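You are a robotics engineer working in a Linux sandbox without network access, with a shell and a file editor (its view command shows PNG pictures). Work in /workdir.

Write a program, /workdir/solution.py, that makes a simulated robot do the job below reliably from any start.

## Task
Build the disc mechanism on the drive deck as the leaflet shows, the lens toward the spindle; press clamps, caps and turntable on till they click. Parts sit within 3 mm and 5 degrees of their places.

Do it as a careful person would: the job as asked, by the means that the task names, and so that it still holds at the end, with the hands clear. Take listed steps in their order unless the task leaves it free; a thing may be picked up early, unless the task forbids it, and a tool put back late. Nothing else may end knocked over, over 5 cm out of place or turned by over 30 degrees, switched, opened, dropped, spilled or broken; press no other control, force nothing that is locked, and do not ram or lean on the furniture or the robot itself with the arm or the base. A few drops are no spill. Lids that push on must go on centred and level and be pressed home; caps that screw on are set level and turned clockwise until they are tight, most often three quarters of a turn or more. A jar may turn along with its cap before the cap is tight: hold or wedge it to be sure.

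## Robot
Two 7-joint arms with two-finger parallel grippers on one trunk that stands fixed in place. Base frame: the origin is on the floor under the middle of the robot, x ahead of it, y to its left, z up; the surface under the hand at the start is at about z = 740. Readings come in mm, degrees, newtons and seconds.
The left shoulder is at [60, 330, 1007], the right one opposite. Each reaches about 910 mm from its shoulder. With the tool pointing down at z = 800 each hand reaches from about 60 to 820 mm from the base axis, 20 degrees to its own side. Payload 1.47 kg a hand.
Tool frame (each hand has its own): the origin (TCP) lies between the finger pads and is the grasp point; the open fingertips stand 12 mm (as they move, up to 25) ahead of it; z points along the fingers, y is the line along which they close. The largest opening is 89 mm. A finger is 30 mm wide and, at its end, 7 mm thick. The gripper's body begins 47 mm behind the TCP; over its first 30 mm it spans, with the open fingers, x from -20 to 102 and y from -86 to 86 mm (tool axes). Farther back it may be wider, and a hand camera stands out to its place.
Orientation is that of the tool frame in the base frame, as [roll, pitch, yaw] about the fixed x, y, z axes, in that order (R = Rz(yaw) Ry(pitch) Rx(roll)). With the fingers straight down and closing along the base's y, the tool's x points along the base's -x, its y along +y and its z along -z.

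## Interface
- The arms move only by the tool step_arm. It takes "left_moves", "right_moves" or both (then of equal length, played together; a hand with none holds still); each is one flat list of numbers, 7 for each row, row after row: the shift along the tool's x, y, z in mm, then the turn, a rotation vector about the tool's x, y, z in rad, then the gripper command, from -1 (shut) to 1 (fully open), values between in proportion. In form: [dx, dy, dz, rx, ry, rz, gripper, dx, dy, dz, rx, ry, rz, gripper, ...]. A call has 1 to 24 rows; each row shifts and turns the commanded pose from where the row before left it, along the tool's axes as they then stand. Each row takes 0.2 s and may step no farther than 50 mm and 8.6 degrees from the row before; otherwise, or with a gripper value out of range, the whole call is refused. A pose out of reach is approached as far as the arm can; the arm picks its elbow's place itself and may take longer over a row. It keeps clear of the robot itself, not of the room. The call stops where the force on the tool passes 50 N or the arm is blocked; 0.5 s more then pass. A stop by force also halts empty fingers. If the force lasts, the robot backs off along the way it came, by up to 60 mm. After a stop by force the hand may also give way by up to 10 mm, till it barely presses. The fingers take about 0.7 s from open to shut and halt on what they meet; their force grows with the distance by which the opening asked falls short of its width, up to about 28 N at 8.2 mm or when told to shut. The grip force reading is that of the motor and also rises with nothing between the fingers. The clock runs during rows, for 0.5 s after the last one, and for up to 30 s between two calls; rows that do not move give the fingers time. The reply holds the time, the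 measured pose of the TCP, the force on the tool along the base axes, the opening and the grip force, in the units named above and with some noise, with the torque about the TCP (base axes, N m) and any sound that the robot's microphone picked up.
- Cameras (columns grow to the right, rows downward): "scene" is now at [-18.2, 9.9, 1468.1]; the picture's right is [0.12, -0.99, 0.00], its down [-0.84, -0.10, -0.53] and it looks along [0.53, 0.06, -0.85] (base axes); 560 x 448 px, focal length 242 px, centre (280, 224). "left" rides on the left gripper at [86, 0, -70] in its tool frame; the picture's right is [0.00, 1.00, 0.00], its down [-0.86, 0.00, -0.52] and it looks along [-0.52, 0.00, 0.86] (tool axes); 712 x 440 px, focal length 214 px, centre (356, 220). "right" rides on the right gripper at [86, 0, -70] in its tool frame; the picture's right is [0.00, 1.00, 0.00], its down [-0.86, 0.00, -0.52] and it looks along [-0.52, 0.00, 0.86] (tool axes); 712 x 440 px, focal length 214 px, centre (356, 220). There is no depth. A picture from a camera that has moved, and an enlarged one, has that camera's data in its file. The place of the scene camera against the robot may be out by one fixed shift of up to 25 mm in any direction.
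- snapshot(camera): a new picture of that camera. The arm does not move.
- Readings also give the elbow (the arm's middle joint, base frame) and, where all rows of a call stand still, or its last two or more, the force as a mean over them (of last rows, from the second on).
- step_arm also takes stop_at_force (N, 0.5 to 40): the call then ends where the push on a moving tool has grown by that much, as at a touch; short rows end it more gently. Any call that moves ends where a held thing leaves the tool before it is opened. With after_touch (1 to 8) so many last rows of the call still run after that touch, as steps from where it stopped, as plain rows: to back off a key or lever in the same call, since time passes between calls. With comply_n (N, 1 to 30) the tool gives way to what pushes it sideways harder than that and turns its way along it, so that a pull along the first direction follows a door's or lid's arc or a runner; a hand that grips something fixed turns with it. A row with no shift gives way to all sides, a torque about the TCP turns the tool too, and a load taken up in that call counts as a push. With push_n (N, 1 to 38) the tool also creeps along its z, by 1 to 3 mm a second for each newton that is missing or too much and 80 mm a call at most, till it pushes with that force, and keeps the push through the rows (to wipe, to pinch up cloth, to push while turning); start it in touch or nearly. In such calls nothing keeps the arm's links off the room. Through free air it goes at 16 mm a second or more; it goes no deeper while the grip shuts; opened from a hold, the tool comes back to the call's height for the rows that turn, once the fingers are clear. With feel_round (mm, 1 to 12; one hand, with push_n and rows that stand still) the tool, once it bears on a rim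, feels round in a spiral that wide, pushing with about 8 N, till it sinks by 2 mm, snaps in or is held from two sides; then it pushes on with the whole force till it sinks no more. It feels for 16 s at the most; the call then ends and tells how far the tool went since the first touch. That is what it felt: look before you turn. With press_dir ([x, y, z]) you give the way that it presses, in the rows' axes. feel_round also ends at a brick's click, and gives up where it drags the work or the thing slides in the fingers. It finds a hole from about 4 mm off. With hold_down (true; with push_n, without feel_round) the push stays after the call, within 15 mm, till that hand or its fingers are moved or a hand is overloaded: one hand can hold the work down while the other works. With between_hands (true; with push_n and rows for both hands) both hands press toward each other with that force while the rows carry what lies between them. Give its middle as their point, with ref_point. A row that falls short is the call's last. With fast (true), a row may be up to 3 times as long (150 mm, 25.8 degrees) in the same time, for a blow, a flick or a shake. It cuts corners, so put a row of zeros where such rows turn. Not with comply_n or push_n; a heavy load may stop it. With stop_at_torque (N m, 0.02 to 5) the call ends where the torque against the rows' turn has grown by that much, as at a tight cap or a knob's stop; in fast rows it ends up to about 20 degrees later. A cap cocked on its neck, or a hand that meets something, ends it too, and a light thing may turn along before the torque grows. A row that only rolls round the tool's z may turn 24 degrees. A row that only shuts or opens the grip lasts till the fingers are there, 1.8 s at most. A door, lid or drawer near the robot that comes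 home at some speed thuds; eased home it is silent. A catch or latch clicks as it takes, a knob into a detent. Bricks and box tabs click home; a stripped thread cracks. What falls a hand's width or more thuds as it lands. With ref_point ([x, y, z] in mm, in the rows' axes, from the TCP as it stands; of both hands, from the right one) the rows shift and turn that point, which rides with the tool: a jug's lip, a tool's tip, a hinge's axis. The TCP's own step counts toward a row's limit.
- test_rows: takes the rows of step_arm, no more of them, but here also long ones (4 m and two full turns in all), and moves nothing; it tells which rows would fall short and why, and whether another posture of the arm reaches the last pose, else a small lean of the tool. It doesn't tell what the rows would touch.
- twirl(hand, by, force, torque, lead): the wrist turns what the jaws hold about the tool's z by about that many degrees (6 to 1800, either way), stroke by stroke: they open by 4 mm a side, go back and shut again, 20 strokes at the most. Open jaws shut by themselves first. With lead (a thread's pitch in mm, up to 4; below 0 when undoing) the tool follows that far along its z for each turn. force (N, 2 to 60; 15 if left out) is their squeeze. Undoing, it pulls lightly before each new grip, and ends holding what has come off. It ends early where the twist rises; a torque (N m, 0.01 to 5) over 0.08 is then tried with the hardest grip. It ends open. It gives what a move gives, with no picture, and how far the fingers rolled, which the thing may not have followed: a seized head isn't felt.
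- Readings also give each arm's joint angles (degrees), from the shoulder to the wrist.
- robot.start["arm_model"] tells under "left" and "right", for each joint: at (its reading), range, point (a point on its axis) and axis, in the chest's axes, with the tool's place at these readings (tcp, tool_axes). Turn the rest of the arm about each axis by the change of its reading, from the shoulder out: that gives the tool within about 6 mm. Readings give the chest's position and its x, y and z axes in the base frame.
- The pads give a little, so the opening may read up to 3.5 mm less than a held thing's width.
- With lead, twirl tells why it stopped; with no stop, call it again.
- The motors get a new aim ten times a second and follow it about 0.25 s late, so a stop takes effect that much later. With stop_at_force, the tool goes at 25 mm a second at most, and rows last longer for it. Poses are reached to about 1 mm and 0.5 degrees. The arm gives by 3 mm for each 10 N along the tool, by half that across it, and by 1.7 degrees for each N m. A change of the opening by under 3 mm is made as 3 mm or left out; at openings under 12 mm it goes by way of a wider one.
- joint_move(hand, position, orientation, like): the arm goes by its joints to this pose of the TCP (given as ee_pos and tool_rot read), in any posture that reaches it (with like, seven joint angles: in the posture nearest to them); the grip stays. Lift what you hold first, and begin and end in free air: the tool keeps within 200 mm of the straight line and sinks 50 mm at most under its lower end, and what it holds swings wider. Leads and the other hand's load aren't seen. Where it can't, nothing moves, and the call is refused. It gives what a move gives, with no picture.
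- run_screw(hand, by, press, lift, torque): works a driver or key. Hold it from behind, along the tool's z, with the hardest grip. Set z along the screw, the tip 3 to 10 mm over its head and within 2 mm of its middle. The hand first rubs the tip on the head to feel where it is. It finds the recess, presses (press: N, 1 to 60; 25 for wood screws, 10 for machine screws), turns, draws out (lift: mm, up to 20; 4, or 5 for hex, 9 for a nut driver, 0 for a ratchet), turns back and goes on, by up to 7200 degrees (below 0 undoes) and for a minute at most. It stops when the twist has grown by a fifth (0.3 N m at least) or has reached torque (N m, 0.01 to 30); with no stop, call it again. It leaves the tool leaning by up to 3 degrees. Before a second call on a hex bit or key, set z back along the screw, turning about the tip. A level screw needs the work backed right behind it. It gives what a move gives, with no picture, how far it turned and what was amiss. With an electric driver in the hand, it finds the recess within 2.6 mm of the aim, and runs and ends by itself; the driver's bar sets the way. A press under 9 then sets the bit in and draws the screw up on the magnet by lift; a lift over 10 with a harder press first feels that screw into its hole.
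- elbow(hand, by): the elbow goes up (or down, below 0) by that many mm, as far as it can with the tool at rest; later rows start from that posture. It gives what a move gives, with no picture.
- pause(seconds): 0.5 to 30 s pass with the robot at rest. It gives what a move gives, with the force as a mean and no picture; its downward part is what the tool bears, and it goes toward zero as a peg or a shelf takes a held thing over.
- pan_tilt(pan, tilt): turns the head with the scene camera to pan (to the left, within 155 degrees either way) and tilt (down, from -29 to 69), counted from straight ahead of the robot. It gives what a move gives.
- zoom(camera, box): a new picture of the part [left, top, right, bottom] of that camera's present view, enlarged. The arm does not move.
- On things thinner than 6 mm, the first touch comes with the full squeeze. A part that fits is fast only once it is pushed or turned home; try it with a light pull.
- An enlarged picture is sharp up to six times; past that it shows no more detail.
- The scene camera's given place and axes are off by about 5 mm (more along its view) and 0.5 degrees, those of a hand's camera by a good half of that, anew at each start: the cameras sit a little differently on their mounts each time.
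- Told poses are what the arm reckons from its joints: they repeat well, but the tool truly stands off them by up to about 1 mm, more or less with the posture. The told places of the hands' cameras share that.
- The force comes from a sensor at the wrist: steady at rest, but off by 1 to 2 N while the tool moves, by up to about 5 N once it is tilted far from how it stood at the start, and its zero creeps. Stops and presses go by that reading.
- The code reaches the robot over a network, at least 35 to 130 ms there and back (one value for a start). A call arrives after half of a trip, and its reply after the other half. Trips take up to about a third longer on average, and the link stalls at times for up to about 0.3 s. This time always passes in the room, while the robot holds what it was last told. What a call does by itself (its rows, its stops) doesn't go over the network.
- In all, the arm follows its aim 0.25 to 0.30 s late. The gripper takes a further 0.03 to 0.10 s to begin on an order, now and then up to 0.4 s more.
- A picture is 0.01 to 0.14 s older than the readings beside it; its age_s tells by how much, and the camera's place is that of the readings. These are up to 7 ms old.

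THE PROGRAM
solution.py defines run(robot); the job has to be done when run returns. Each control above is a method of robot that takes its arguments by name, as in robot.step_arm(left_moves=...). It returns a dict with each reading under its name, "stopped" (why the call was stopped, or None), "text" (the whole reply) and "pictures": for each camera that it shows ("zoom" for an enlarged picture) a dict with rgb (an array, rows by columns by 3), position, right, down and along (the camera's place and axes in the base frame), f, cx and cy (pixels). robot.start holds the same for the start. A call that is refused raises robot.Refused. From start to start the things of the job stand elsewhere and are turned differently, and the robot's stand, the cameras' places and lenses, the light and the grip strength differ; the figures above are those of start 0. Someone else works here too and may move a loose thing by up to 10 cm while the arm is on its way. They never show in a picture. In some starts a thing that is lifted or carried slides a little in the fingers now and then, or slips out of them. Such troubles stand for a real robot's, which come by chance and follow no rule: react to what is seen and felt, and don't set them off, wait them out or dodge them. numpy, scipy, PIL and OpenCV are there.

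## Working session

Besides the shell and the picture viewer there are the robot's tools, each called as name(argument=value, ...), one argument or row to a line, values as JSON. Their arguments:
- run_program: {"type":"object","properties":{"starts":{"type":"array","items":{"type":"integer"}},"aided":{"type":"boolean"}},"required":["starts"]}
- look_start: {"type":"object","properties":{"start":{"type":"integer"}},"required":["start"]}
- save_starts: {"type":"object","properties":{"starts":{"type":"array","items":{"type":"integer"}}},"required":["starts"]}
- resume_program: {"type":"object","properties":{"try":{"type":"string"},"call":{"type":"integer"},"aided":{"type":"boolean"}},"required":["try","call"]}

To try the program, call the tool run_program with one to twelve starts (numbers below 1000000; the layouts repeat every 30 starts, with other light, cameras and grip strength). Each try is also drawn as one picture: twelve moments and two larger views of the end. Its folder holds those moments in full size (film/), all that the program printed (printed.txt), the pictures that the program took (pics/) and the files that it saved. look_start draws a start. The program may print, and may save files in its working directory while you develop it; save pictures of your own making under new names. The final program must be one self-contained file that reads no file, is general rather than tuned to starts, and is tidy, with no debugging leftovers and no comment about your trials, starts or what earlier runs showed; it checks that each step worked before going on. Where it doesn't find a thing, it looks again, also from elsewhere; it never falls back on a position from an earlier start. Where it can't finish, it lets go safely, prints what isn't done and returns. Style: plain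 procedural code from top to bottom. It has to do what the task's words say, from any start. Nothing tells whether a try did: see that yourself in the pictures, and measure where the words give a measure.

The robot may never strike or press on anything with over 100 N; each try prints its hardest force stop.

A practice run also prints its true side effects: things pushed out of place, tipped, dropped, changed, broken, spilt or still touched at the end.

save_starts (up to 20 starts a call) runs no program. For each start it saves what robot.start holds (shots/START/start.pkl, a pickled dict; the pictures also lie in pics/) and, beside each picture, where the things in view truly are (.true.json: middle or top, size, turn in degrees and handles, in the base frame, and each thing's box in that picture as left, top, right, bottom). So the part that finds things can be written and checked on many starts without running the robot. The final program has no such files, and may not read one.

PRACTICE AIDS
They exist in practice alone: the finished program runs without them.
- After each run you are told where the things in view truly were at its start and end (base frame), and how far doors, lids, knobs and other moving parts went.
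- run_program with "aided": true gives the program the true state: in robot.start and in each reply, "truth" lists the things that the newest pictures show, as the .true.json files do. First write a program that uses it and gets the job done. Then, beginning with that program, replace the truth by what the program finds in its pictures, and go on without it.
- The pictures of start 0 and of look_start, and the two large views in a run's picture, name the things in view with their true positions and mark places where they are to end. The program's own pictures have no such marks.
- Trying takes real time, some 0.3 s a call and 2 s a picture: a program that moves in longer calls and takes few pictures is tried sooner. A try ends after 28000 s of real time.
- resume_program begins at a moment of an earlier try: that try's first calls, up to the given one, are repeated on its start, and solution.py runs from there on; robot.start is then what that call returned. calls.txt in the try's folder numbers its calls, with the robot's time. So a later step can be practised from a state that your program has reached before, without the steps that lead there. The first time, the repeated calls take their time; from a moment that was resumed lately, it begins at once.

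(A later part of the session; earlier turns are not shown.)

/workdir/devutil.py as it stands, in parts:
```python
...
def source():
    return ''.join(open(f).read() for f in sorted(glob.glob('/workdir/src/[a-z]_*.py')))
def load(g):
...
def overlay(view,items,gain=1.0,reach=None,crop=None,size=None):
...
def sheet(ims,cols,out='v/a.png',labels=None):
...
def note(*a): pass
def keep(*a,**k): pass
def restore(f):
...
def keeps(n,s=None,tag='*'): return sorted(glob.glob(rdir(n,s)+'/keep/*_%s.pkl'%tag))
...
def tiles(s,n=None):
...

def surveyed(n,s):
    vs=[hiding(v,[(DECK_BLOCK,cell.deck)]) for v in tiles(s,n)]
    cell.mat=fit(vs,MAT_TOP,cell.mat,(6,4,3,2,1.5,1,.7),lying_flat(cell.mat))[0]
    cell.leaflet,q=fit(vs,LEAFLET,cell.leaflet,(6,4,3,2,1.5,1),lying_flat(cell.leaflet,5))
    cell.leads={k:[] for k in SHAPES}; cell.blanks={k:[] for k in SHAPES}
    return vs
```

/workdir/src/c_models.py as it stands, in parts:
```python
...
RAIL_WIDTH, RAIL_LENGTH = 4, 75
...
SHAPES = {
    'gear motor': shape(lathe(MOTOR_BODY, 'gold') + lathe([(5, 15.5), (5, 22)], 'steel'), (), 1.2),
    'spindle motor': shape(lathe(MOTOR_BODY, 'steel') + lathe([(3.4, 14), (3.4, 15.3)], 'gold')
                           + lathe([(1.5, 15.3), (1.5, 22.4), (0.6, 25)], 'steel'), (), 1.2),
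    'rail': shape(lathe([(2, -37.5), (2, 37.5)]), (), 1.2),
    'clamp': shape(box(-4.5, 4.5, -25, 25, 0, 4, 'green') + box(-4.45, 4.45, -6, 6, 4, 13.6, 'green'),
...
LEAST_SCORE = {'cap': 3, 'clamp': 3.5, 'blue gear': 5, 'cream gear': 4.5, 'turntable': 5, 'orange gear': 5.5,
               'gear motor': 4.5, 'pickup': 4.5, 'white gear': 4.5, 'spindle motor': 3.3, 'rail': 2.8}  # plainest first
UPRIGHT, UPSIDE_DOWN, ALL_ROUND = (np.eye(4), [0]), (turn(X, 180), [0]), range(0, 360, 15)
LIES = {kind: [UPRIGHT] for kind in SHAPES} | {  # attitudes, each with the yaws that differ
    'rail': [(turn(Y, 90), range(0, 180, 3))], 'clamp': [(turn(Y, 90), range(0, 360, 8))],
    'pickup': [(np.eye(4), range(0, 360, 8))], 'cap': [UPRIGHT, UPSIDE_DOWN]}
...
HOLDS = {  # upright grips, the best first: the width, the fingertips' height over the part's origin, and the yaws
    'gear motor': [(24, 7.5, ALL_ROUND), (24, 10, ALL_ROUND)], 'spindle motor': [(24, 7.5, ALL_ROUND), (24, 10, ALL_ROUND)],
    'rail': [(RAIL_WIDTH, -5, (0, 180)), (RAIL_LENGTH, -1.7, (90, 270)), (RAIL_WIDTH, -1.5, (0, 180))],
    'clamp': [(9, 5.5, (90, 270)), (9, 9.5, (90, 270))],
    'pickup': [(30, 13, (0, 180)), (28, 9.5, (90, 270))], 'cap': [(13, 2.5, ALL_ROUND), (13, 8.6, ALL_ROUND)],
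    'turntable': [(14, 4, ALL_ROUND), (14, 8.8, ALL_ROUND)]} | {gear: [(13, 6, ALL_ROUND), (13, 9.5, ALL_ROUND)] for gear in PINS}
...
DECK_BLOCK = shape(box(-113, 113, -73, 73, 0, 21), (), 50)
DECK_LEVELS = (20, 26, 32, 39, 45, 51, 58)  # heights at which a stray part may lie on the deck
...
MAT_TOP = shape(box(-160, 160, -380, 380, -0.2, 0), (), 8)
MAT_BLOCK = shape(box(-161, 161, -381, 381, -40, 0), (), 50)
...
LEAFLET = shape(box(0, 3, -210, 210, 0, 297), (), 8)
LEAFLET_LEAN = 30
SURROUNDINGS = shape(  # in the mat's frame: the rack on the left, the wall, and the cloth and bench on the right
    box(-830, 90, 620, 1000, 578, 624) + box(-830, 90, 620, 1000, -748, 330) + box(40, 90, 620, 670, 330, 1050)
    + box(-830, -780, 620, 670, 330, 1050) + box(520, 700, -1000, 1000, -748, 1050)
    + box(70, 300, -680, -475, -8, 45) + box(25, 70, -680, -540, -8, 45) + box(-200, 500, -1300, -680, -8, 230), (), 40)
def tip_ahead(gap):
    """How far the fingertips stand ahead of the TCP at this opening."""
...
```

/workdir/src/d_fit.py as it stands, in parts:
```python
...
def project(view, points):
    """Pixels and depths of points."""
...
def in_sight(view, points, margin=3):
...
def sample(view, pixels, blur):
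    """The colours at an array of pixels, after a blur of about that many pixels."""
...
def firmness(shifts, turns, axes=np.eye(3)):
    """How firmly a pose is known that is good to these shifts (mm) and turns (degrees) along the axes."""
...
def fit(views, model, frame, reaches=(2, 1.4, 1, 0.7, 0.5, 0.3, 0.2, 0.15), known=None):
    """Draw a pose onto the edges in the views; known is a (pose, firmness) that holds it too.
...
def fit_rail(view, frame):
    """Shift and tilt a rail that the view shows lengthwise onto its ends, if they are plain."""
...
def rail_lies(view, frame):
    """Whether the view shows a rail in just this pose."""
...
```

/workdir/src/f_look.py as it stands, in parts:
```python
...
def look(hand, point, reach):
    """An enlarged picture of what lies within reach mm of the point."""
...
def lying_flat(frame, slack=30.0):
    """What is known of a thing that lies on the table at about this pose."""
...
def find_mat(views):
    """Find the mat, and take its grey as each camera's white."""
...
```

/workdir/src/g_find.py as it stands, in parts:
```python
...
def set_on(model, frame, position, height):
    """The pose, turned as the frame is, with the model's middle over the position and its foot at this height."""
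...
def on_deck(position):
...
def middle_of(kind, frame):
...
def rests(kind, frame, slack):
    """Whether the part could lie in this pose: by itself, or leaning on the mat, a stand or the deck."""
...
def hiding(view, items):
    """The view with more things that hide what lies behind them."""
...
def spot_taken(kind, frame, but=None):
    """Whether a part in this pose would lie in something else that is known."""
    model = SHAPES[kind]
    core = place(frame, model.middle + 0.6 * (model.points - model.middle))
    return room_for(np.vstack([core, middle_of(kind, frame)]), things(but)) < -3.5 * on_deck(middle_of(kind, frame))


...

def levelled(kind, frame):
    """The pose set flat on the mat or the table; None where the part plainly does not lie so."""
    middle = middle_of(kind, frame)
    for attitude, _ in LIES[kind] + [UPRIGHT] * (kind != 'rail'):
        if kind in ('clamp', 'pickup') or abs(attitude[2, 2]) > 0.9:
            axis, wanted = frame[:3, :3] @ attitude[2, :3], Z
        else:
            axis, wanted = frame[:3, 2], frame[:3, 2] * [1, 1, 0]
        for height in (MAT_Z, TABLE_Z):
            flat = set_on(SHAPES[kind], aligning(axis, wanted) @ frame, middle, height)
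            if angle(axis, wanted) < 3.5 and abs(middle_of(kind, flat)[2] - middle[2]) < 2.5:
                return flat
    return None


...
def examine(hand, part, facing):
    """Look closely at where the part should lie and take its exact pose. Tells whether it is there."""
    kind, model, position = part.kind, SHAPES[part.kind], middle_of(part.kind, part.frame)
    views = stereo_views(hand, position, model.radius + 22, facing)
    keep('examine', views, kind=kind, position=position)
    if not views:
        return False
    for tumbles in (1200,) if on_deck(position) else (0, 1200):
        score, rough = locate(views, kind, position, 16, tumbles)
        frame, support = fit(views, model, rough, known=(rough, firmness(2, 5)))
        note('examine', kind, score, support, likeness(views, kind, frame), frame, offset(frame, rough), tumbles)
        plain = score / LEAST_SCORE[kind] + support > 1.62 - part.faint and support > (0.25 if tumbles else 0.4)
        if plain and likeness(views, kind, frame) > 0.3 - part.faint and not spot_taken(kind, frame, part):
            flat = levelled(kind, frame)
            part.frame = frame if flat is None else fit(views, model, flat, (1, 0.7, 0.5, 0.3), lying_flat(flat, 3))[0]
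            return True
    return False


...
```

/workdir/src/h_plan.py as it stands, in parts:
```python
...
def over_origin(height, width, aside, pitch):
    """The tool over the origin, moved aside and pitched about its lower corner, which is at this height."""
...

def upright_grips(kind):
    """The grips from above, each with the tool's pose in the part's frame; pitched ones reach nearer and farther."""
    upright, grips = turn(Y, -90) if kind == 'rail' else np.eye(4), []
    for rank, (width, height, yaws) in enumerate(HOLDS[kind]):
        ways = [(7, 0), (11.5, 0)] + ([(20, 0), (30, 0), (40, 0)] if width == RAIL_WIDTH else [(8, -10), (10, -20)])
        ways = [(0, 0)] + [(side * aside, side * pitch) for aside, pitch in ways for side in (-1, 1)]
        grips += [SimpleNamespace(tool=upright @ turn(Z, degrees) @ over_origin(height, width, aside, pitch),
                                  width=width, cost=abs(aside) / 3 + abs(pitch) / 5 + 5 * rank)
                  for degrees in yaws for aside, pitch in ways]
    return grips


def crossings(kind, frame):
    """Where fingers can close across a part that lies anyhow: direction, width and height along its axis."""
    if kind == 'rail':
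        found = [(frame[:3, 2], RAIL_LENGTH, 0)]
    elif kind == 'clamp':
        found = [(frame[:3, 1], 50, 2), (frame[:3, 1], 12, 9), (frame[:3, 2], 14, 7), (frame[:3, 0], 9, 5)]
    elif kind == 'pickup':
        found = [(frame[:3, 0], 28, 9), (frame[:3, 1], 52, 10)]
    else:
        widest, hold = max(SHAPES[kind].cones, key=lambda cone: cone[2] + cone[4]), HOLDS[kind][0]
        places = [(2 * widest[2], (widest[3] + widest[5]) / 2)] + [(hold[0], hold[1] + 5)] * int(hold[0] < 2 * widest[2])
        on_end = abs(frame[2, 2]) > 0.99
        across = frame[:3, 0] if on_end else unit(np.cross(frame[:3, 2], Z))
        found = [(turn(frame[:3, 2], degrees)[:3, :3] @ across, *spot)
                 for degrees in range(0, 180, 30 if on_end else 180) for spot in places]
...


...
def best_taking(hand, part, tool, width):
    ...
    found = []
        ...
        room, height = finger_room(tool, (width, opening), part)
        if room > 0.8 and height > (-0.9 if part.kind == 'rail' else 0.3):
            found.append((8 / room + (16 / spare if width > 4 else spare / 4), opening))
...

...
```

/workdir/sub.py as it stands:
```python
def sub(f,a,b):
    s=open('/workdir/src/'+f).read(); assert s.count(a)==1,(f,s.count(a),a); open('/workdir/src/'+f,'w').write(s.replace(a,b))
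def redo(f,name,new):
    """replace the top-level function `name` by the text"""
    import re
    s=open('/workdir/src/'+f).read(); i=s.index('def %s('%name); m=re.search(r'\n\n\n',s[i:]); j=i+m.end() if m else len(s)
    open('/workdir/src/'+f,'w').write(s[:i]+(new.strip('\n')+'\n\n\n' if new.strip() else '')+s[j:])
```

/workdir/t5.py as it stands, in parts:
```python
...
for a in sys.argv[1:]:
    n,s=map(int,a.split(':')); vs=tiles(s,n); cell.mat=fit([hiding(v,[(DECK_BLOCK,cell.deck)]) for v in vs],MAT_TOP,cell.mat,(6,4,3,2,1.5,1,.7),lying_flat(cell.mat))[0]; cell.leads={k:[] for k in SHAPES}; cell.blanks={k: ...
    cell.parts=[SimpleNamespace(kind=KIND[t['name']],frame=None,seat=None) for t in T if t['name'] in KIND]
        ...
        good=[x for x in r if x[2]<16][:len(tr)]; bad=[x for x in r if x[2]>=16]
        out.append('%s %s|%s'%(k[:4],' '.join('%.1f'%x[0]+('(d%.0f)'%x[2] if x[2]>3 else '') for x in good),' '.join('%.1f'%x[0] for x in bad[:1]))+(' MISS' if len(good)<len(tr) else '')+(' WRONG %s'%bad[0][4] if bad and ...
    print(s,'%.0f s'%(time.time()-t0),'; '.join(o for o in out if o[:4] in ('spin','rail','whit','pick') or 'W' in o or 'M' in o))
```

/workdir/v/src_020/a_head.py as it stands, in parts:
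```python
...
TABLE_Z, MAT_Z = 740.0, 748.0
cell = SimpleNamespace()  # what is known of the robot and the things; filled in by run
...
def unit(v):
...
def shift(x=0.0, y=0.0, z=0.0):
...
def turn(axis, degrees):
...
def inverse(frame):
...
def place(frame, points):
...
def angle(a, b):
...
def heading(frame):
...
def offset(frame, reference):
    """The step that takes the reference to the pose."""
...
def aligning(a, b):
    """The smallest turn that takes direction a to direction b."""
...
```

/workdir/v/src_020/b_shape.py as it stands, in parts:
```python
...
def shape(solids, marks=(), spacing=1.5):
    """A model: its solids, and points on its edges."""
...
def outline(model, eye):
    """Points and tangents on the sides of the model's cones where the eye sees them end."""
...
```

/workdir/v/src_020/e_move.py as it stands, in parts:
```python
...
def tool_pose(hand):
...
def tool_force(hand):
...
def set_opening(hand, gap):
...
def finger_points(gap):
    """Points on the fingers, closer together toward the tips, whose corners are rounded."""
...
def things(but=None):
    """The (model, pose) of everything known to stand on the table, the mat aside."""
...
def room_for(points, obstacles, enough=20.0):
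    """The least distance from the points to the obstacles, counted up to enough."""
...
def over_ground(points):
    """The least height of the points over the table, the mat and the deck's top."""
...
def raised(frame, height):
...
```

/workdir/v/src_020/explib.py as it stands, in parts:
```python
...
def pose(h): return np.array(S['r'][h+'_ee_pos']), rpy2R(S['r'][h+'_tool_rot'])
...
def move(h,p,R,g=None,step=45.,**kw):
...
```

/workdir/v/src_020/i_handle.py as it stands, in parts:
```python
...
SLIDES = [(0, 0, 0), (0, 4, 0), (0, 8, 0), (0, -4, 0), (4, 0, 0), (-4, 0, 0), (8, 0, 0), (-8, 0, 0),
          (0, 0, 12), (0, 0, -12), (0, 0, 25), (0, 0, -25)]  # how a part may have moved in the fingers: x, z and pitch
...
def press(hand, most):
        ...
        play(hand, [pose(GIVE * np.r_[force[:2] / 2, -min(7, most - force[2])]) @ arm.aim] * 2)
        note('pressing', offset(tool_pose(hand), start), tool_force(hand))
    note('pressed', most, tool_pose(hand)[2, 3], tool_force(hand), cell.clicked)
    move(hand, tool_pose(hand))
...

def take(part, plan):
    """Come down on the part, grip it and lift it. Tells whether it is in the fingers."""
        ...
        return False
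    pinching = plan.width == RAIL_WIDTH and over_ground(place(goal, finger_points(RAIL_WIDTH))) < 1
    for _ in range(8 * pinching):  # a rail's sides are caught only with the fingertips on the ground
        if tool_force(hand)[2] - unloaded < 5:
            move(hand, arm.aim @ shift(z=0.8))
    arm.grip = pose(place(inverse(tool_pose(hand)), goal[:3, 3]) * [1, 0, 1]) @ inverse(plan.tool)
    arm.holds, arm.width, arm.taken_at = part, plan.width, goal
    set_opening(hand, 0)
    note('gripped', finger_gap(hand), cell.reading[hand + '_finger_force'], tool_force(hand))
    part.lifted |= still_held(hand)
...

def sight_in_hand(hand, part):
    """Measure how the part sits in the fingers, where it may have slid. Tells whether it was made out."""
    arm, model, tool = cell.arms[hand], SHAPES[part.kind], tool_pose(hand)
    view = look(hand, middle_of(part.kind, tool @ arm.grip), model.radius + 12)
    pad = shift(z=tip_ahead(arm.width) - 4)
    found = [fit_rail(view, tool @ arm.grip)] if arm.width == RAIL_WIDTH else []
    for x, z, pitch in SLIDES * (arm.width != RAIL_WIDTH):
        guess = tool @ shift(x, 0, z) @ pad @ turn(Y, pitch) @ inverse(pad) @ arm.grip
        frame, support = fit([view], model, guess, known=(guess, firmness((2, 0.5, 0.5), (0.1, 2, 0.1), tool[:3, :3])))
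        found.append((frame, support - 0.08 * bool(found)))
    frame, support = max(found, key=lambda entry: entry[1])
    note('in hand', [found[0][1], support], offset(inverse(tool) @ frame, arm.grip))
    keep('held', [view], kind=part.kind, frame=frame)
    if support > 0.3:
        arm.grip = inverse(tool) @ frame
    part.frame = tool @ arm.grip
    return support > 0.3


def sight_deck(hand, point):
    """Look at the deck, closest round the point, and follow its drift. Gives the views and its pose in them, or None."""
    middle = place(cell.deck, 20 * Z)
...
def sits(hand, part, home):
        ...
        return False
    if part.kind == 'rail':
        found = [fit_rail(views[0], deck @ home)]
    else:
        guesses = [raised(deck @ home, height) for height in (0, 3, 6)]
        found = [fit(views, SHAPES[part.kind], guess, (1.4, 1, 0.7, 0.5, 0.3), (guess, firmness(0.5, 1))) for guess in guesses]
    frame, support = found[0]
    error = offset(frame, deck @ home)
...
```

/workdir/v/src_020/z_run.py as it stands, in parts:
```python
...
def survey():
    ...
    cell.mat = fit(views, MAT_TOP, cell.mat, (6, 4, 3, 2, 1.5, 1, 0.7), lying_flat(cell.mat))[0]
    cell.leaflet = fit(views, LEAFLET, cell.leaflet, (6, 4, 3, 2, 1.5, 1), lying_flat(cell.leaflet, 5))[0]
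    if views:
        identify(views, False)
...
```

```bash
cd /workdir && export OMP_NUM_THREADS=1 OPENBLAS_NUM_THREADS=1 && cat > /tmp/e1.py <<'EOF'
import sys; sys.path.insert(0,'/workdir')
from sub import *
sub('c_models.py',"""    'rail': [(RAIL_WIDTH, -5, (0, 180)), (RAIL_LENGTH, -1.7, (90, 270)), (RAIL_WIDTH, -1.5, (0, 180))],
""","""    'rail': [(RAIL_WIDTH, -5, (0, 180)), (RAIL_WIDTH, -3.2, (0, 180)), (RAIL_LENGTH, -1.7, (90, 270)),
             (RAIL_WIDTH, -1.5, (0, 180))],
""")
redo('h_plan.py','upright_grips','''
def upright_grips(kind):
    """The grips from above, each with the tool's pose in the part's frame; pitched ones reach nearer and farther."""
    upright, step = (turn(Y, -90), 3) if kind == 'rail' else (np.eye(4), 5)
    grips = []
    for rank, (width, height, yaws) in enumerate(HOLDS[kind]):
        ways = {RAIL_WIDTH: [(aside, 0) for aside in np.arange(2.5, 44, 2.5)],
                RAIL_LENGTH: [(4, 0), (8, 0), (11, 0)]}.get(width, [(4, 0), (7, 0), (11.5, 0), (8, -10), (10, -20)])
        ways = [(0, 0)] + [(side * aside, side * pitch) for aside, pitch in ways for side in (-1, 1)]
        grips += [SimpleNamespace(tool=upright @ turn(Z, degrees) @ over_origin(height, width, aside, pitch),
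                                  width=width, cost=abs(aside) / 3 + abs(pitch) / 5 + step * rank)
                  for degrees in yaws for aside, pitch in ways]
    return grips
''')
sub('h_plan.py',"height > (-0.9 if part.kind == 'rail' else 0.3):","height > {RAIL_WIDTH: -0.9, RAIL_LENGTH: -0.2}.get(width, 0.3):")
sub('h_plan.py',"""    if kind == 'rail':
        resting = aligning(resting[:3, 0], -Z) @ resting
    return set_on(SHAPES[kind], resting, middle_of(kind, frame), MAT_Z)""","""    return set_on(SHAPES[kind], unrolled(kind, resting), middle_of(kind, frame), MAT_Z)""")
redo('g_find.py','levelled','''
def unrolled(kind, frame):
    """The pose, for a rail with its x axis as nearly down as can be."""
    across = unit(np.cross(Z, frame[:3, 2]))
    return pose(frame[:3, 3], np.c_[np.cross(across, frame[:3, 2]), across, frame[:3, 2]]) if kind == 'rail' else frame


def levelled(part, frame):
    """The pose set flat on the mat, the table or the deck's top; None where the part plainly does not lie so."""
    kind, middle = part.kind, middle_of(part.kind, frame)
    for attitude, _ in LIES[kind] + [UPRIGHT] * (kind != 'rail'):
        if kind in ('clamp', 'pickup') or abs(attitude[2, 2]) > 0.9:
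            axis, wanted = frame[:3, :3] @ attitude[2, :3], Z
        else:
            axis, wanted = frame[:3, 2], frame[:3, 2] * [1, 1, 0]
        for height in (MAT_Z + DECK_LEVELS[0],) if on_deck(middle) else (MAT_Z, TABLE_Z):
            flat = set_on(SHAPES[kind], aligning(axis, wanted) @ frame, middle, height)
            free_rail = kind == 'rail' and rests(kind, flat, 1) and room_for(place(flat, SHAPES[kind].points), things(part)) > -1
            if max(angle(axis, wanted) / 3.5, abs(middle_of(kind, flat)[2] - middle[2]) / 2.5) < (1.6 if free_rail else 1):
                return flat
    return None
''')
sub('g_find.py',"""            flat = levelled(kind, frame)
            part.frame = frame if flat is None else fit(views, model, flat, (1, 0.7, 0.5, 0.3), lying_flat(flat, 3))[0]
""","""            flat = levelled(part, frame)
            if flat is not None:
                frame = fit(views, model, flat, (1, 0.7, 0.5, 0.3), lying_flat(flat, 3))[0]
            part.frame = unrolled(kind, frame)
""")
sub('i_handle.py',"""    pinching = plan.width == RAIL_WIDTH and over_ground(place(goal, finger_points(RAIL_WIDTH))) < 1
    for _ in range(8 * pinching):  # a rail's sides are caught only with the fingertips on the ground
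        if tool_force(hand)[2] - unloaded < 5:
            move(hand, arm.aim @ shift(z=0.8))
    arm.grip = pose(place(inverse(tool_pose(hand)), goal[:3, 3]) * [1, 0, 1]) @ inverse(plan.tool)
    arm.holds, arm.width, arm.taken_at = part, plan.width, goal
    set_opening(hand, 0)
""","""    if part.kind == 'rail' and over_ground(place(goal, finger_points(plan.width))) < 1:
        bear_on_ground(hand, plan.width, unloaded)
    set_opening(hand, 0)
    arm.grip = pose(place(inverse(tool_pose(hand)), goal[:3, 3]) * [1, 0, 1]) @ inverse(plan.tool)
    arm.holds, arm.width, arm.taken_at = part, plan.width, goal
""")
sub('i_handle.py',"def take(part, plan):",'''def bear_on_ground(hand, width, unloaded):
    """Set the open fingertips on the ground: only so do they get a whole rail between them."""
    arm = cell.arms[hand]
    move(hand, arm.aim @ shift(z=max(0, tip_ahead(width) - tip_ahead(arm.opening))))
    for _ in range(8):
        if tool_force(hand)[2] - unloaded < (5 if width == RAIL_WIDTH else 1):
            move(hand, arm.aim @ shift(z=0.8))
    note('bearing', tool_force(hand)[2] - unloaded, offset(arm.aim, tool_pose(hand)))


def take(part, plan):''')
sub('i_handle.py',"tool_force(hand))\n    part.lifted","tool_force(hand) - unloaded * Z, offset(tool_pose(hand), goal))\n    part.lifted")
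redo('i_handle.py','sight_in_hand','''
def sight_in_hand(hand, part):
    """Measure how the part sits in the fingers, where it may have slid. Tells whether it was made out."""
    arm, model, tool = cell.arms[hand], SHAPES[part.kind], tool_pose(hand)
    part.frame = tool @ arm.grip
    if arm.width == RAIL_LENGTH:  # held at the very tips, it cannot slide and stay
        return True
    view = look(hand, middle_of(part.kind, part.frame), model.radius + 12)
    pad = shift(z=tip_ahead(arm.width) - 4)
    found = [(fit_rail(view, part.frame), 1)] if part.kind == 'rail' else []
    for x, z, pitch in SLIDES * (part.kind != 'rail'):
        guess = tool @ shift(x, 0, z) @ pad @ turn(Y, pitch) @ inverse(pad) @ arm.grip
        frame, support = fit([view], model, guess, known=(guess, firmness((2, 0.5, 0.5), (0.1, 2, 0.1), tool[:3, :3])))
        found.append((frame, support - 0.08 * bool(found)))
    frame, support = max(found, key=lambda entry: entry[1])
    note('in hand', [found[0][1], support], offset(inverse(tool) @ frame, arm.grip))
    keep('held', [view], kind=part.kind, frame=frame)
    if support > 0.2:
        arm.grip, part.frame = inverse(tool) @ frame, frame
    return support > 0.2
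''')
sub('i_handle.py',"""    if part.kind == 'rail':
        found = [fit_rail(views[0], deck @ home)]
    else:
        guesses = [raised(deck @ home, height) for height in (0, 3, 6)]
        found = [fit(views, SHAPES[part.kind], guess, (1.4, 1, 0.7, 0.5, 0.3), (guess, firmness(0.5, 1))) for guess in guesses]
""","""    if part.kind == 'rail':
        return rail_lies(views[0], deck @ home)
    guesses = [raised(deck @ home, height) for height in (0, 3, 6)]
    found = [fit(views, SHAPES[part.kind], guess, (1.4, 1, 0.7, 0.5, 0.3), (guess, firmness(0.5, 1))) for guess in guesses]
""")
sub('g_find.py',"""    return room_for(np.vstack([core, middle_of(kind, frame)]), things(but)) < -3.5 * on_deck(middle_of(kind, frame))""",
"""    solid = [thing for thing in things(but) if thing[0] is not SURROUNDINGS]
    return room_for(np.vstack([core, middle_of(kind, frame)]), solid) < -3.5 * on_deck(middle_of(kind, frame))""")
EOF
python3 /tmp/e1.py
cat > /tmp/v1.py <<'EOF'
import sys; sys.path.insert(0,'/workdir')
from devutil import *
ims=[]
for n,s in ((20,14),(19,3)):
    d=restore(keeps(n,s,'overview')[0])
    ims+=[v.rgb for v in d['views']]
sheet(ims,2)
EOF
python3 /tmp/v1.py
```

```text
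(no output)
```

View /workdir/v/a.png

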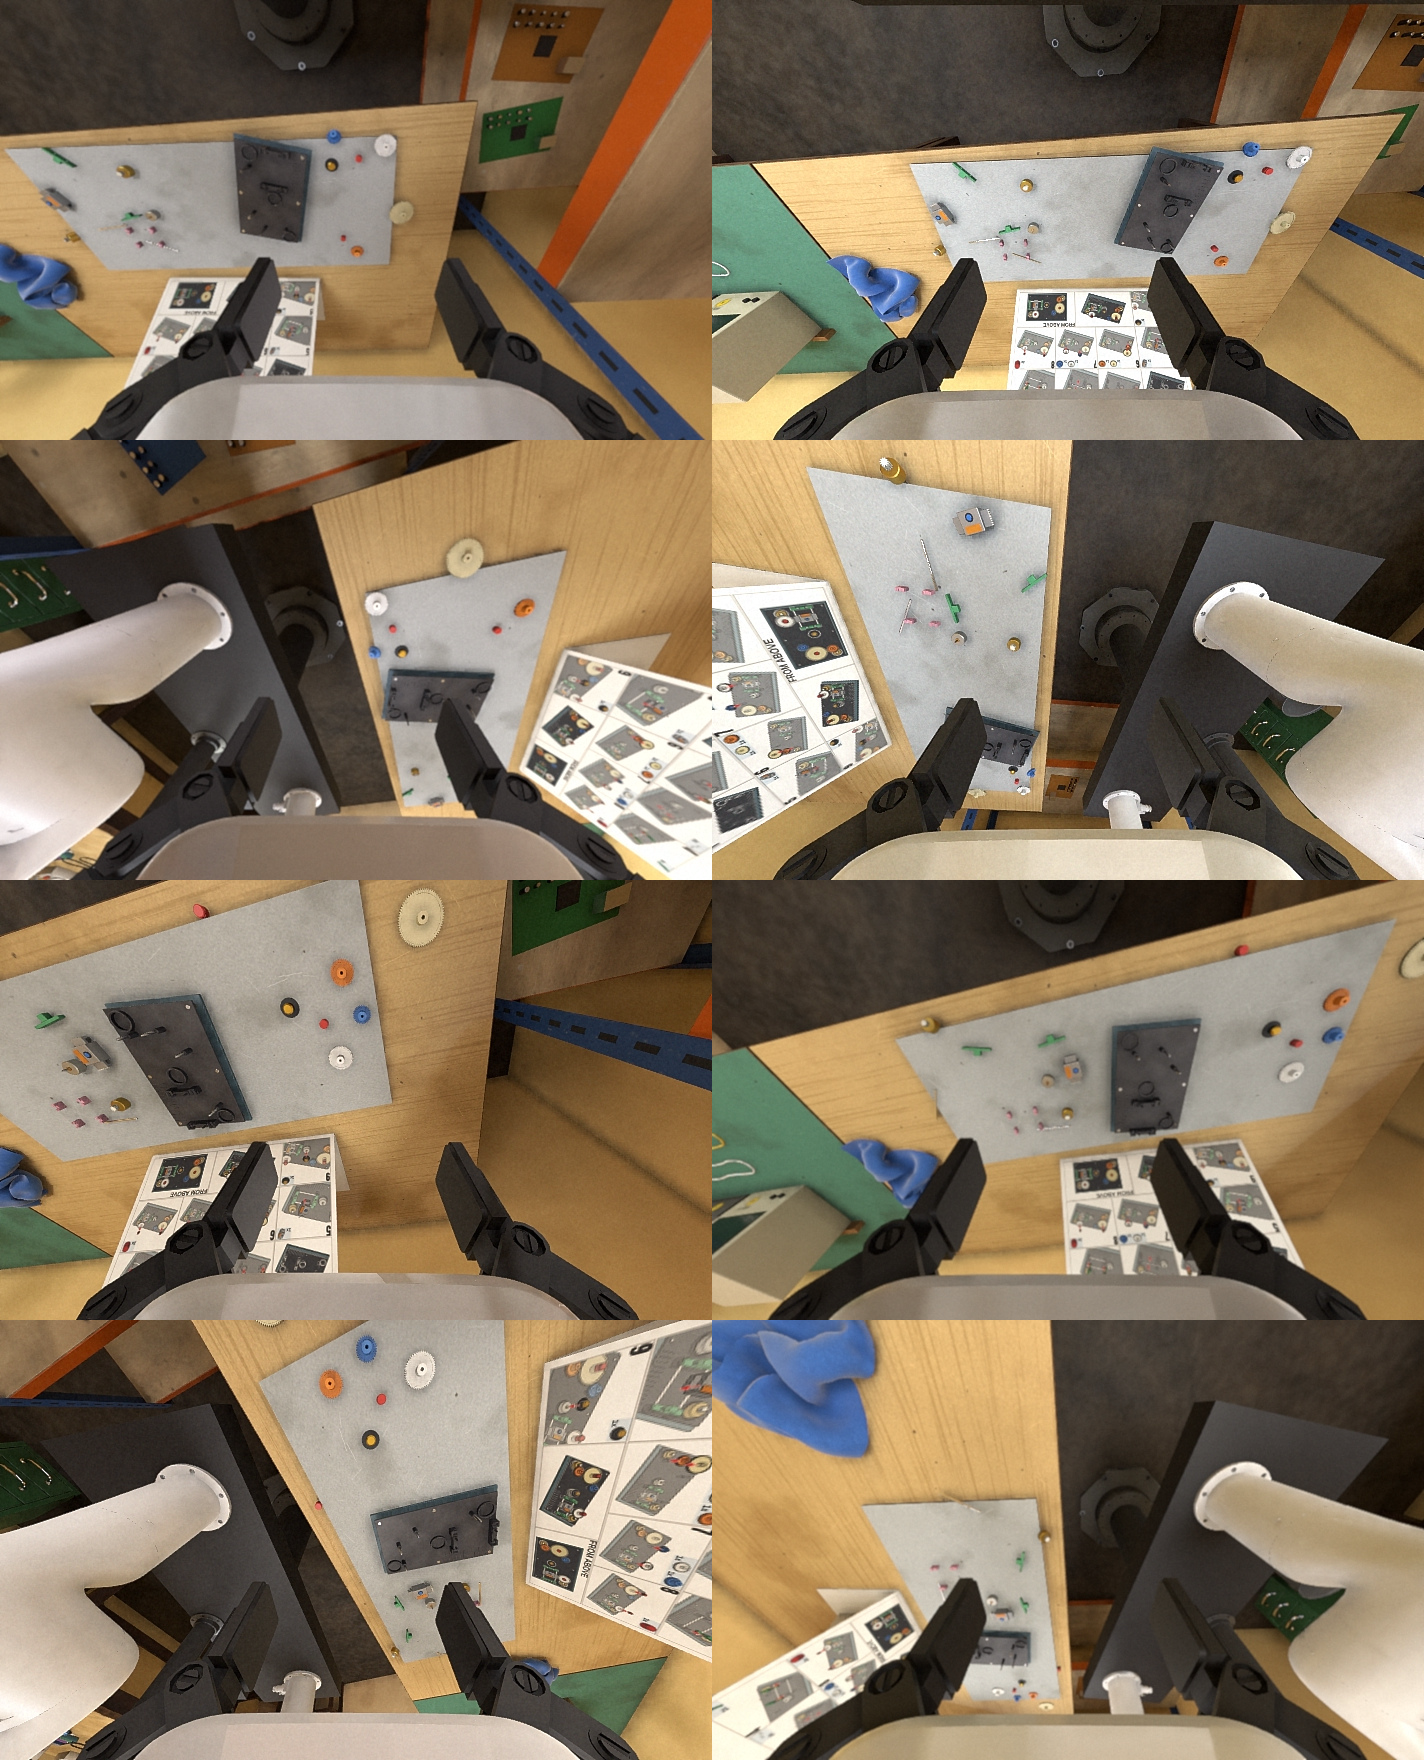

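```bash
cd /workdir && export OMP_NUM_THREADS=1 OPENBLAS_NUM_THREADS=1 && cat > /tmp/e2.py <<'EOF'
import sys; sys.path.insert(0,'/workdir')
from sub import *
redo('f_look.py','find_leaflet','''
def find_leaflet(views):
    """Find the sheet that leans behind the mat, where table and wall are yellow."""
    frames = [cell.mat @ shift(x, y, -3) @ turn(Z, degrees) @ turn(Y, LEAFLET_LEAN)
              for x, y, degrees in product(range(170, 260, 8), range(-200, 260, 8), range(-12, 13, 2))]
    points = np.array([place(frame, LEAFLET.points[::3]) for frame in frames])
    scores = 0
    for view in views:
        pixels = np.stack(np.meshgrid(*map(np.arange, view.rgb.shape[1::-1])), -1).reshape(-1, 2)
        far = place(view.camera, 3000 * np.c_[(pixels - view.centre) / view.f, np.ones(len(pixels))])
        open_view = in_sight(hiding(view, [(MAT_BLOCK, cell.mat)]), far).reshape(view.rgb.shape[:2])
        tint = (view.rgb + 8.0) / (cell.arms[view.hand].white + 8)
        paper = open_view * np.where(tint[..., 2] > 0.8 * tint[..., 0], 1.0, -1.0)
        scores = scores + ndimage.map_coordinates(paper.T, project(view, points)[0].T, order=0).sum(0)
    frame = frames[scores.argmax()]
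    cell.leaflet = fit(views, LEAFLET, frame, (10, 8, 6, 4, 3, 2), lying_flat(frame, 5))[0]
''')
EOF
python3 /tmp/e2.py; cat > t23.py <<'EOF'
from devutil import *
for n,ss in ((19,[0,3,4,5,6,7,8,9,10,11]),(20,[12,13,14,15,16,17,18,19,32,40])):
  for s in ss:
    d=restore(keeps(n,s,'overview')[0]); vs=d['views']; find_mat(vs); t0=time.time(); find_leaflet(vs)
    t=[t for t in true_things(s%30) if 'leaf' in t['name']]
    L=cell.leaflet; l=inverse(cell.mat)@L; t1=time.time()-t0
    vs=[hiding(v,[(DECK_BLOCK,cell.deck)]) for v in tiles(s,n)]
    L2,q=fit(vs,LEAFLET,L,(6,4,3,2,1.5,1),lying_flat(L,5))
    print(s,'%.1f s'%t1,l[:3,3].round(),round(heading(l),1),[(place(F,LEAFLET.middle)-t[0]['centre']).round() for F in (L,L2)] if t else None,round(q,2))
EOF
python3 t23.py
```

```text
0 2.6 s [213.  60.  -3.] 1.5 None 0.68
3 2.6 s [205.  43.  -3.] -4.4 None 0.6
4 2.5 s [215. -30.  -3.] 4.9 None 0.67
5 2.3 s [195.  -8.  -3.] 1.2 None 0.6
6 2.5 s [207.  28.  -3.] 5.2 None 0.55
7 2.2 s [210.  58.  -3.] 1.6 None 0.54
8 2.4 s [252. -23.  -3.] 11.6 None 0.43
9 2.3 s [207. -58.  -3.] 2.2 None 0.53
10 2.4 s [224. -36.  -3.] 6.7 None 0.66
11 2.3 s [205.  96.  -3.] 5.0 None 0.6
12 2.5 s [202. -36.  -3.] 1.8 None 0.94
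13 2.2 s [ 206. -140.   -3.] 0.6 None 0.65
14 2.5 s [204. -20.  -3.] -1.4 None 0.86
15 2.3 s [208. -16.  -3.] 1.6 None 0.61
16 2.3 s [206. -50.  -3.] -1.4 None 0.71
17 2.4 s [213.   1.  -3.] 5.1 None 0.58
18 2.5 s [210.  81.  -3.] -4.6 None 0.76
19 2.2 s [223. -70.  -3.] 10.0 None 0.51
32 2.5 s [206. -86.  -3.] -2.4 None 0.5
40 2.3 s [225. -35.  -3.] 6.9 None 0.64
```

```bash
cd /workdir && export OMP_NUM_THREADS=1 OPENBLAS_NUM_THREADS=1 && cat > t23.py <<'EOF'
from devutil import *
ims=[];lab=[]
for n,ss in ((19,[0,3,4,5,6,7,8,9,10,11]),(20,[12,13,14,15,16,17,18,19,32,40])):
  for s in ss:
    d=restore(keeps(n,s,'overview')[0]); vs=d['views']; find_mat(vs); t0=time.time(); find_leaflet(vs)
    L=cell.leaflet; l=inverse(cell.mat)@L; t1=time.time()-t0
    ts=[hiding(v,[(DECK_BLOCK,cell.deck)]) for v in tiles(s,n)]
    L2,q=fit(ts,LEAFLET,L,(6,4,3,2,1.5,1),lying_flat(L,5))
    v=max(vs,key=lambda v:in_sight(v,place(L2,LEAFLET.points)).sum())
    ims.append(overlay(v,[(LEAFLET,L2)],crop=1.15,size=280)); lab.append('%d %s %.1f q%.2f'%(s,l[:2,3].round(),heading(l),q))
sheet(ims,5,labels=lab)
EOF
python3 t23.py
```

```text
(no output)
```

View /workdir/v/a.png

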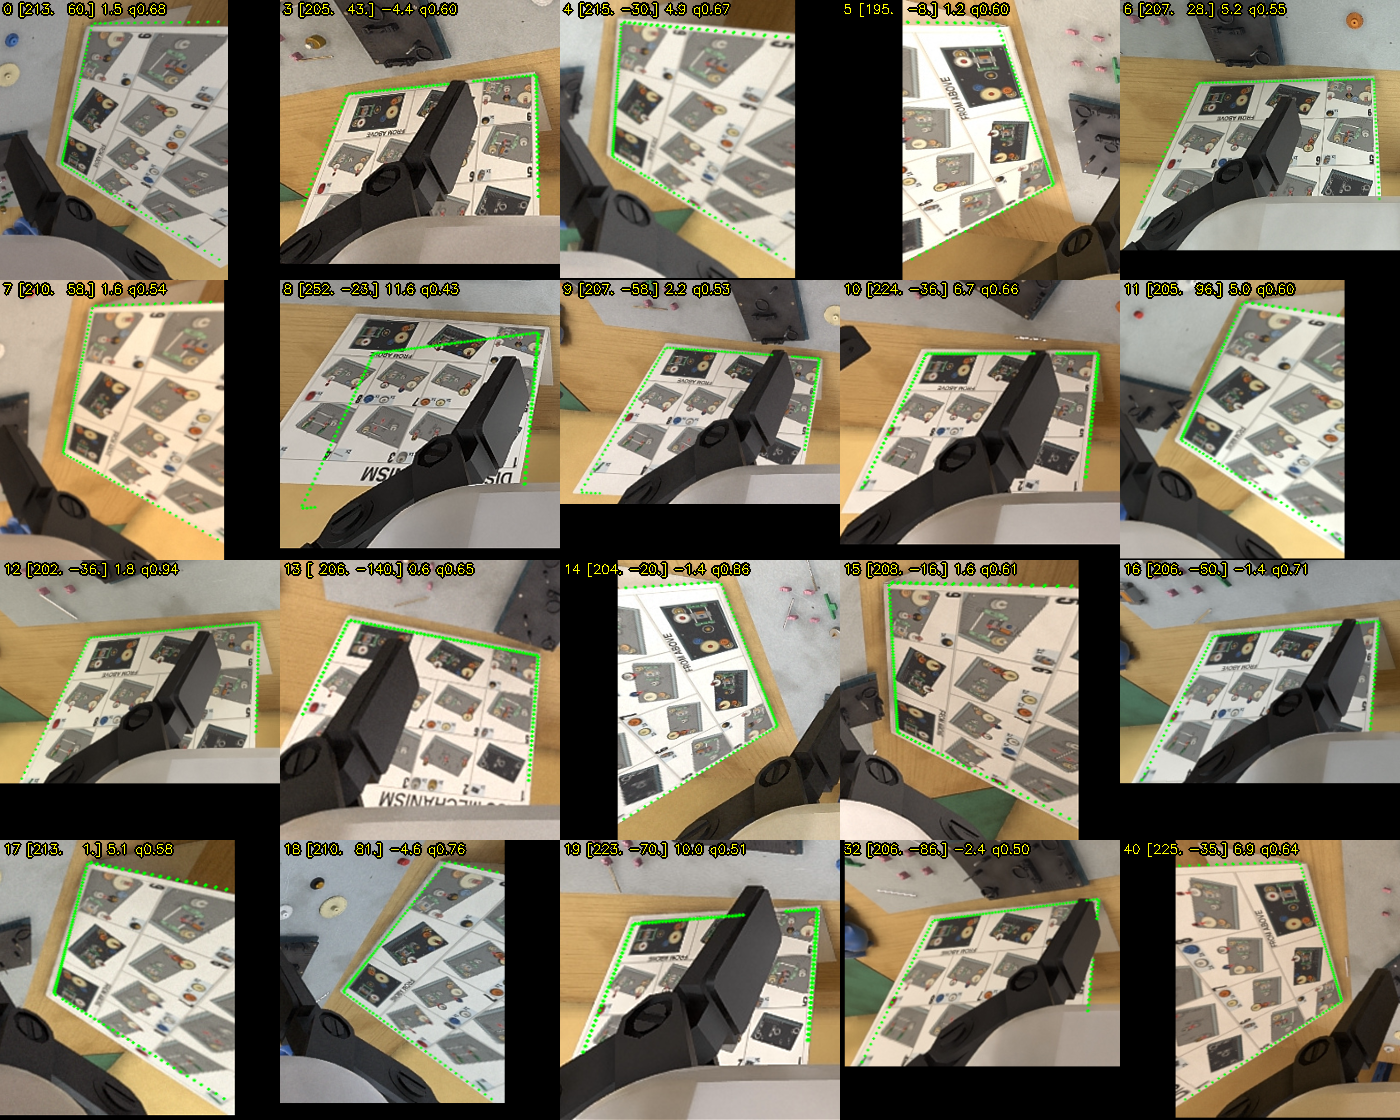

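```bash
cd /workdir && export OMP_NUM_THREADS=1 OPENBLAS_NUM_THREADS=1 && cat > /tmp/e2.py <<'EOF'
import sys; sys.path.insert(0,'/workdir')
from sub import *
redo('f_look.py','find_leaflet','''
def paper_only(view):
    """The view with the mat hidden, bright for paper and print and dark for the yellow table and wall."""
    tint = (cv2.blur(view.rgb, (3, 3)) + 8.0) / (cell.arms[view.hand].white + 8)
    paper = np.interp(tint[..., 2] / tint[..., 0], (0.6, 0.85), (100, 200))
    return SimpleNamespace(**{**vars(hiding(view, [(MAT_BLOCK, cell.mat)])), 'rgb': np.dstack([paper] * 3), 'blurred': {}})


def fit_leaflet(views, frame):
    cell.leaflet = fit([paper_only(view) for view in views], LEAFLET, frame, (10, 8, 6, 4, 3, 2, 2), lying_flat(frame, 5))[0]


def find_leaflet(views):
    """Find the sheet that leans behind the mat by its outline."""
    frames = [cell.mat @ shift(x, y, -3) @ turn(Z, degrees) @ turn(Y, LEAFLET_LEAN)
              for x, y, degrees in product(range(174, 240, 8), range(-200, 220, 10), range(-12, 13, 2))]
    rings = [LEAFLET.middle + size * (LEAFLET.points[::3] - LEAFLET.middle) for size in (0.95, 1.05)]
    points, scores = np.array([place(frame, rings) for frame in frames]), 0
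    for view in map(paper_only, views):
        seen = np.array([in_sight(view, both.reshape(-1, 3)).reshape(2, -1).all(0) for both in points])
        paper = sample(view, project(view, points)[0], 1)[..., 0]
        scores = scores + (seen * (paper[:, 0] - paper[:, 1])).sum(1)
    fit_leaflet(views, frames[scores.argmax()])
''')
sub('z_run.py',"    cell.leaflet = fit(views, LEAFLET, cell.leaflet, (6, 4, 3, 2, 1.5, 1), lying_flat(cell.leaflet, 5))[0]\n","    fit_leaflet(views, cell.leaflet)\n")
EOF
python3 /tmp/e2.py; python3 - <<'EOF'
s=open('/workdir/t23.py').read()
s=s.replace("L2,q=fit(ts,LEAFLET,L,(6,4,3,2,1.5,1),lying_flat(L,5))","fit_leaflet(ts,L); L2=cell.leaflet; q=np.linalg.norm(offset(L2,L)[:3]); print('%.1f'%t1,end=' ')")
open('/workdir/t23.py','w').write(s)
EOF
python3 t23.py
```

```text
8.6 7.5 8.1 7.8 8.0 7.8 8.8 8.2 8.3 7.2 7.6 8.7 8.5 8.1 7.9 7.4 7.4 8.4 8.4 7.6 
```

View /workdir/v/a.png

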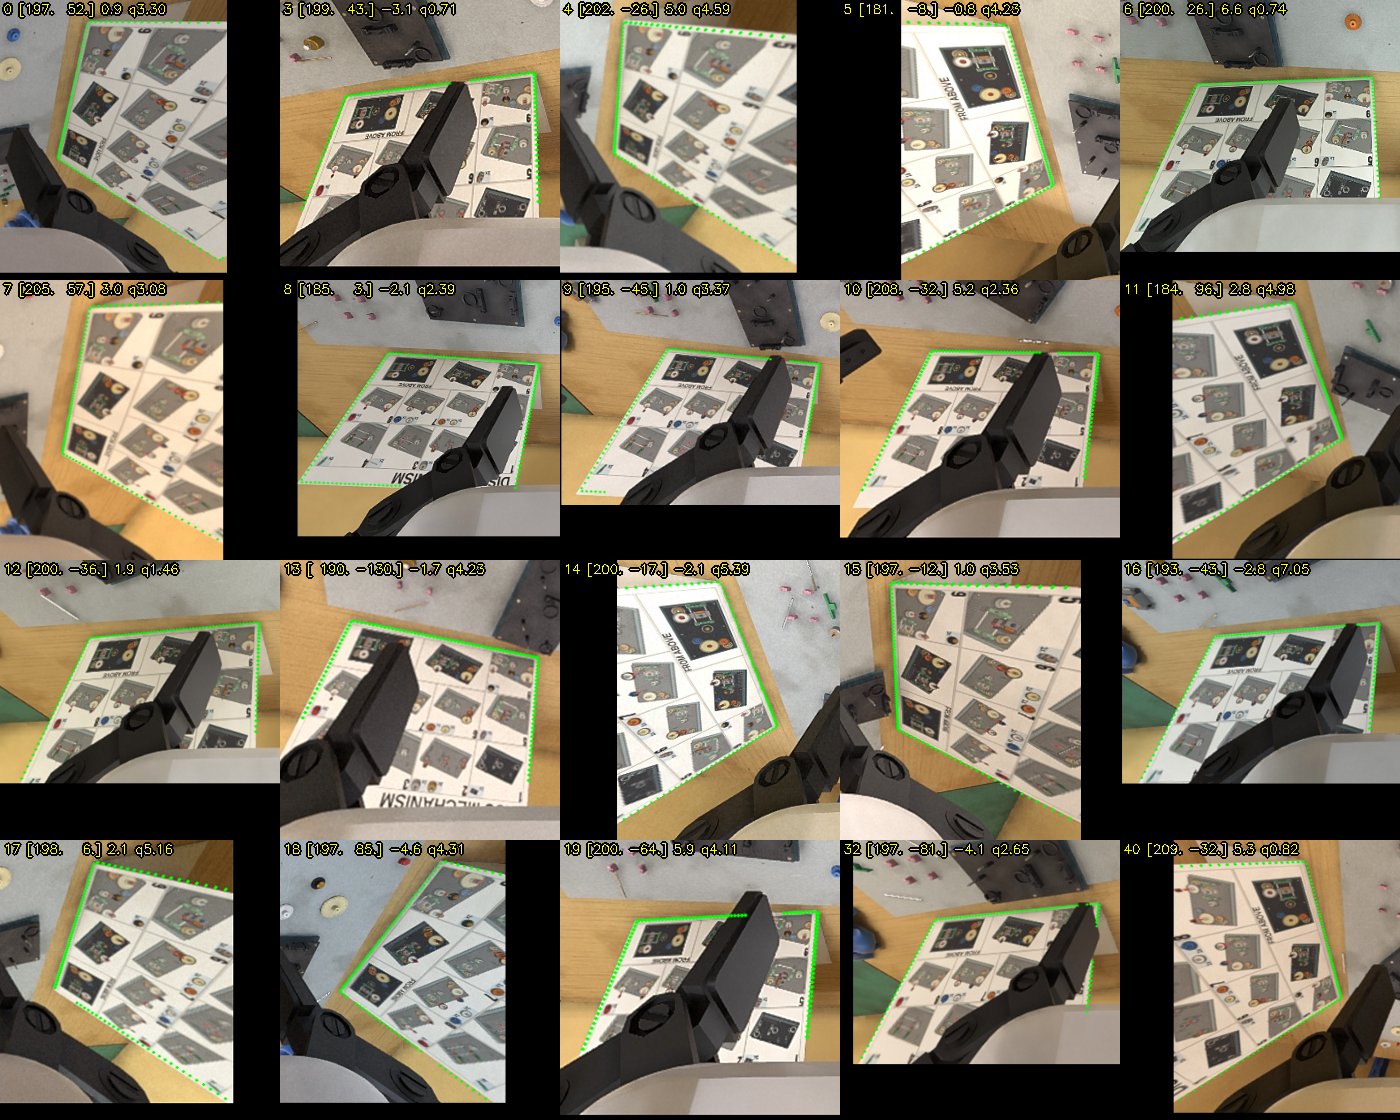

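```bash
cd /workdir && export OMP_NUM_THREADS=1 OPENBLAS_NUM_THREADS=1 && python3 - <<'EOF'
s=open('/workdir/devutil.py').read()
i=s.index('def surveyed')
s=s[:i]+'''def surveyed(n,s):
    c='/workdir/v/leaf_%d_%d.npy'%(n,s)
    if not os.path.exists(c):
        ov=restore(keeps(n,s,'overview')[0])['views']; find_mat(ov); find_leaflet(ov); np.save(c,cell.leaflet)
    vs=[hiding(v,[(DECK_BLOCK,cell.deck)]) for v in tiles(s,n)]
    cell.mat=fit(vs,MAT_TOP,cell.mat,(6,4,3,2,1.5,1,.7),lying_flat(cell.mat))[0]
    fit_leaflet(vs,np.load(c))
    cell.leads={k:[] for k in SHAPES}; cell.blanks={k:[] for k in SHAPES}
    return vs
'''
open('/workdir/devutil.py','w').write(s)
s=open('/workdir/t5.py').read()
a=s.index('vs=tiles(s,n)'); b=s.index('t0=time.time()')
s=s[:a]+'vs=surveyed(n,s); '+s[b:]
s=s.replace("' '.join('%.1f'%x[0] for x in bad[:1])","' '.join('%.1f'%x[0]+(str(x[4]) if x[0]>LEAST_SCORE[k]-.3 else '') for x in bad[:1])")
open('/workdir/t5.py','w').write(s)
EOF
(python3 t5.py 19:0 19:3 19:4 19:5 19:6 19:7 19:8 19:9 19:10 19:11 > o1.txt 2>&1 &) ; python3 t5.py 20:12 20:13 20:14 20:15 20:16 20:17 20:18 20:19 20:32 20:40 > o2.txt 2>&1; sleep 20; cat o1.txt o2.txt
```

```text
0 40 s spin 6.4|; rail 4.8 3.8|1.1; pick 6.4|1.8; whit 7.9|3.0
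3 36 s spin 6.5|; rail 6.8 3.7|2.7[ 250. -170.]; pick 7.8|; whit 6.7|3.1
4 34 s spin 6.1|; rail 6.2 6.0|3.3[-190.  326.]; pick 8.1|1.2; whit 7.8|3.0
5 35 s spin 4.3|; rail 5.9 4.0|3.3[ 259. -217.]; pick 8.3|1.3; whit 7.6|3.0
6 34 s spin 6.3|; rail 6.7 4.4(d3)|2.1; pick 6.5|0.9; whit 6.9|3.0
7 34 s spin 6.7|; rail 5.3 4.3|3.5[250. 270.]; pick 7.8|1.3; whit 7.9|2.4
8 36 s spin 7.1|; rail 5.0 3.9(d3)|1.7; pick 7.5|1.4; whit 7.1|3.2
9 33 s spin 6.2|; rail 6.1 5.4(d15)|1.4; pick 8.0|1.6; whit 6.9|3.0
10 32 s spin 6.1|; rail 4.0 3.8|1.7; pick 7.9|0.4; whit 7.6|3.6
11 31 s spin 5.4|; rail 5.6 4.4(d3)|3.2[-193. -292.]; pick 6.9|2.0; whit 7.8|3.0
12 39 s spin 4.8|; rail 6.1 5.6(d4)|1.8; pick 8.6|2.4; whit 7.3|3.0
13 42 s spin 5.8|; rail 5.7 4.7(d3)|3.9[ 249. -345.]; pick 7.2|; whit 8.3|3.1
14 37 s spin 5.1|; rail 4.9(d5) 3.5|2.6[-183. -273.]; pick 8.4|; whit 8.3|3.2
15 34 s spin 3.1|; rail 6.0 5.8(d4)|2.2; pick 7.5|1.4; whit 5.8|3.0
16 34 s spin 6.1|; rail 4.3(d4) 3.1(d6)|1.5; pick 7.2|1.9; whit 7.6|3.1
17 38 s spin 4.6|; rail 6.4 5.5(d3)|3.3[-194.  475.]; pick 7.6|2.1; whit 8.0|2.9
18 35 s spin 5.2|; rail 5.9 5.4|1.6; pick 8.5|; whit 6.7|3.1
19 34 s spin 5.8|; rail 5.4 5.1(d4)|4.0[229. 154.]; pick 7.5|1.8; whit 6.8|3.2
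32 32 s spin 5.8|; rail 5.7 5.6|1.3; pick 7.1|; whit 7.0|3.1
40 31 s spin 6.1|; rail 3.7(d3) 3.5|2.4; pick 8.0|1.3; whit 7.2|3.1
```

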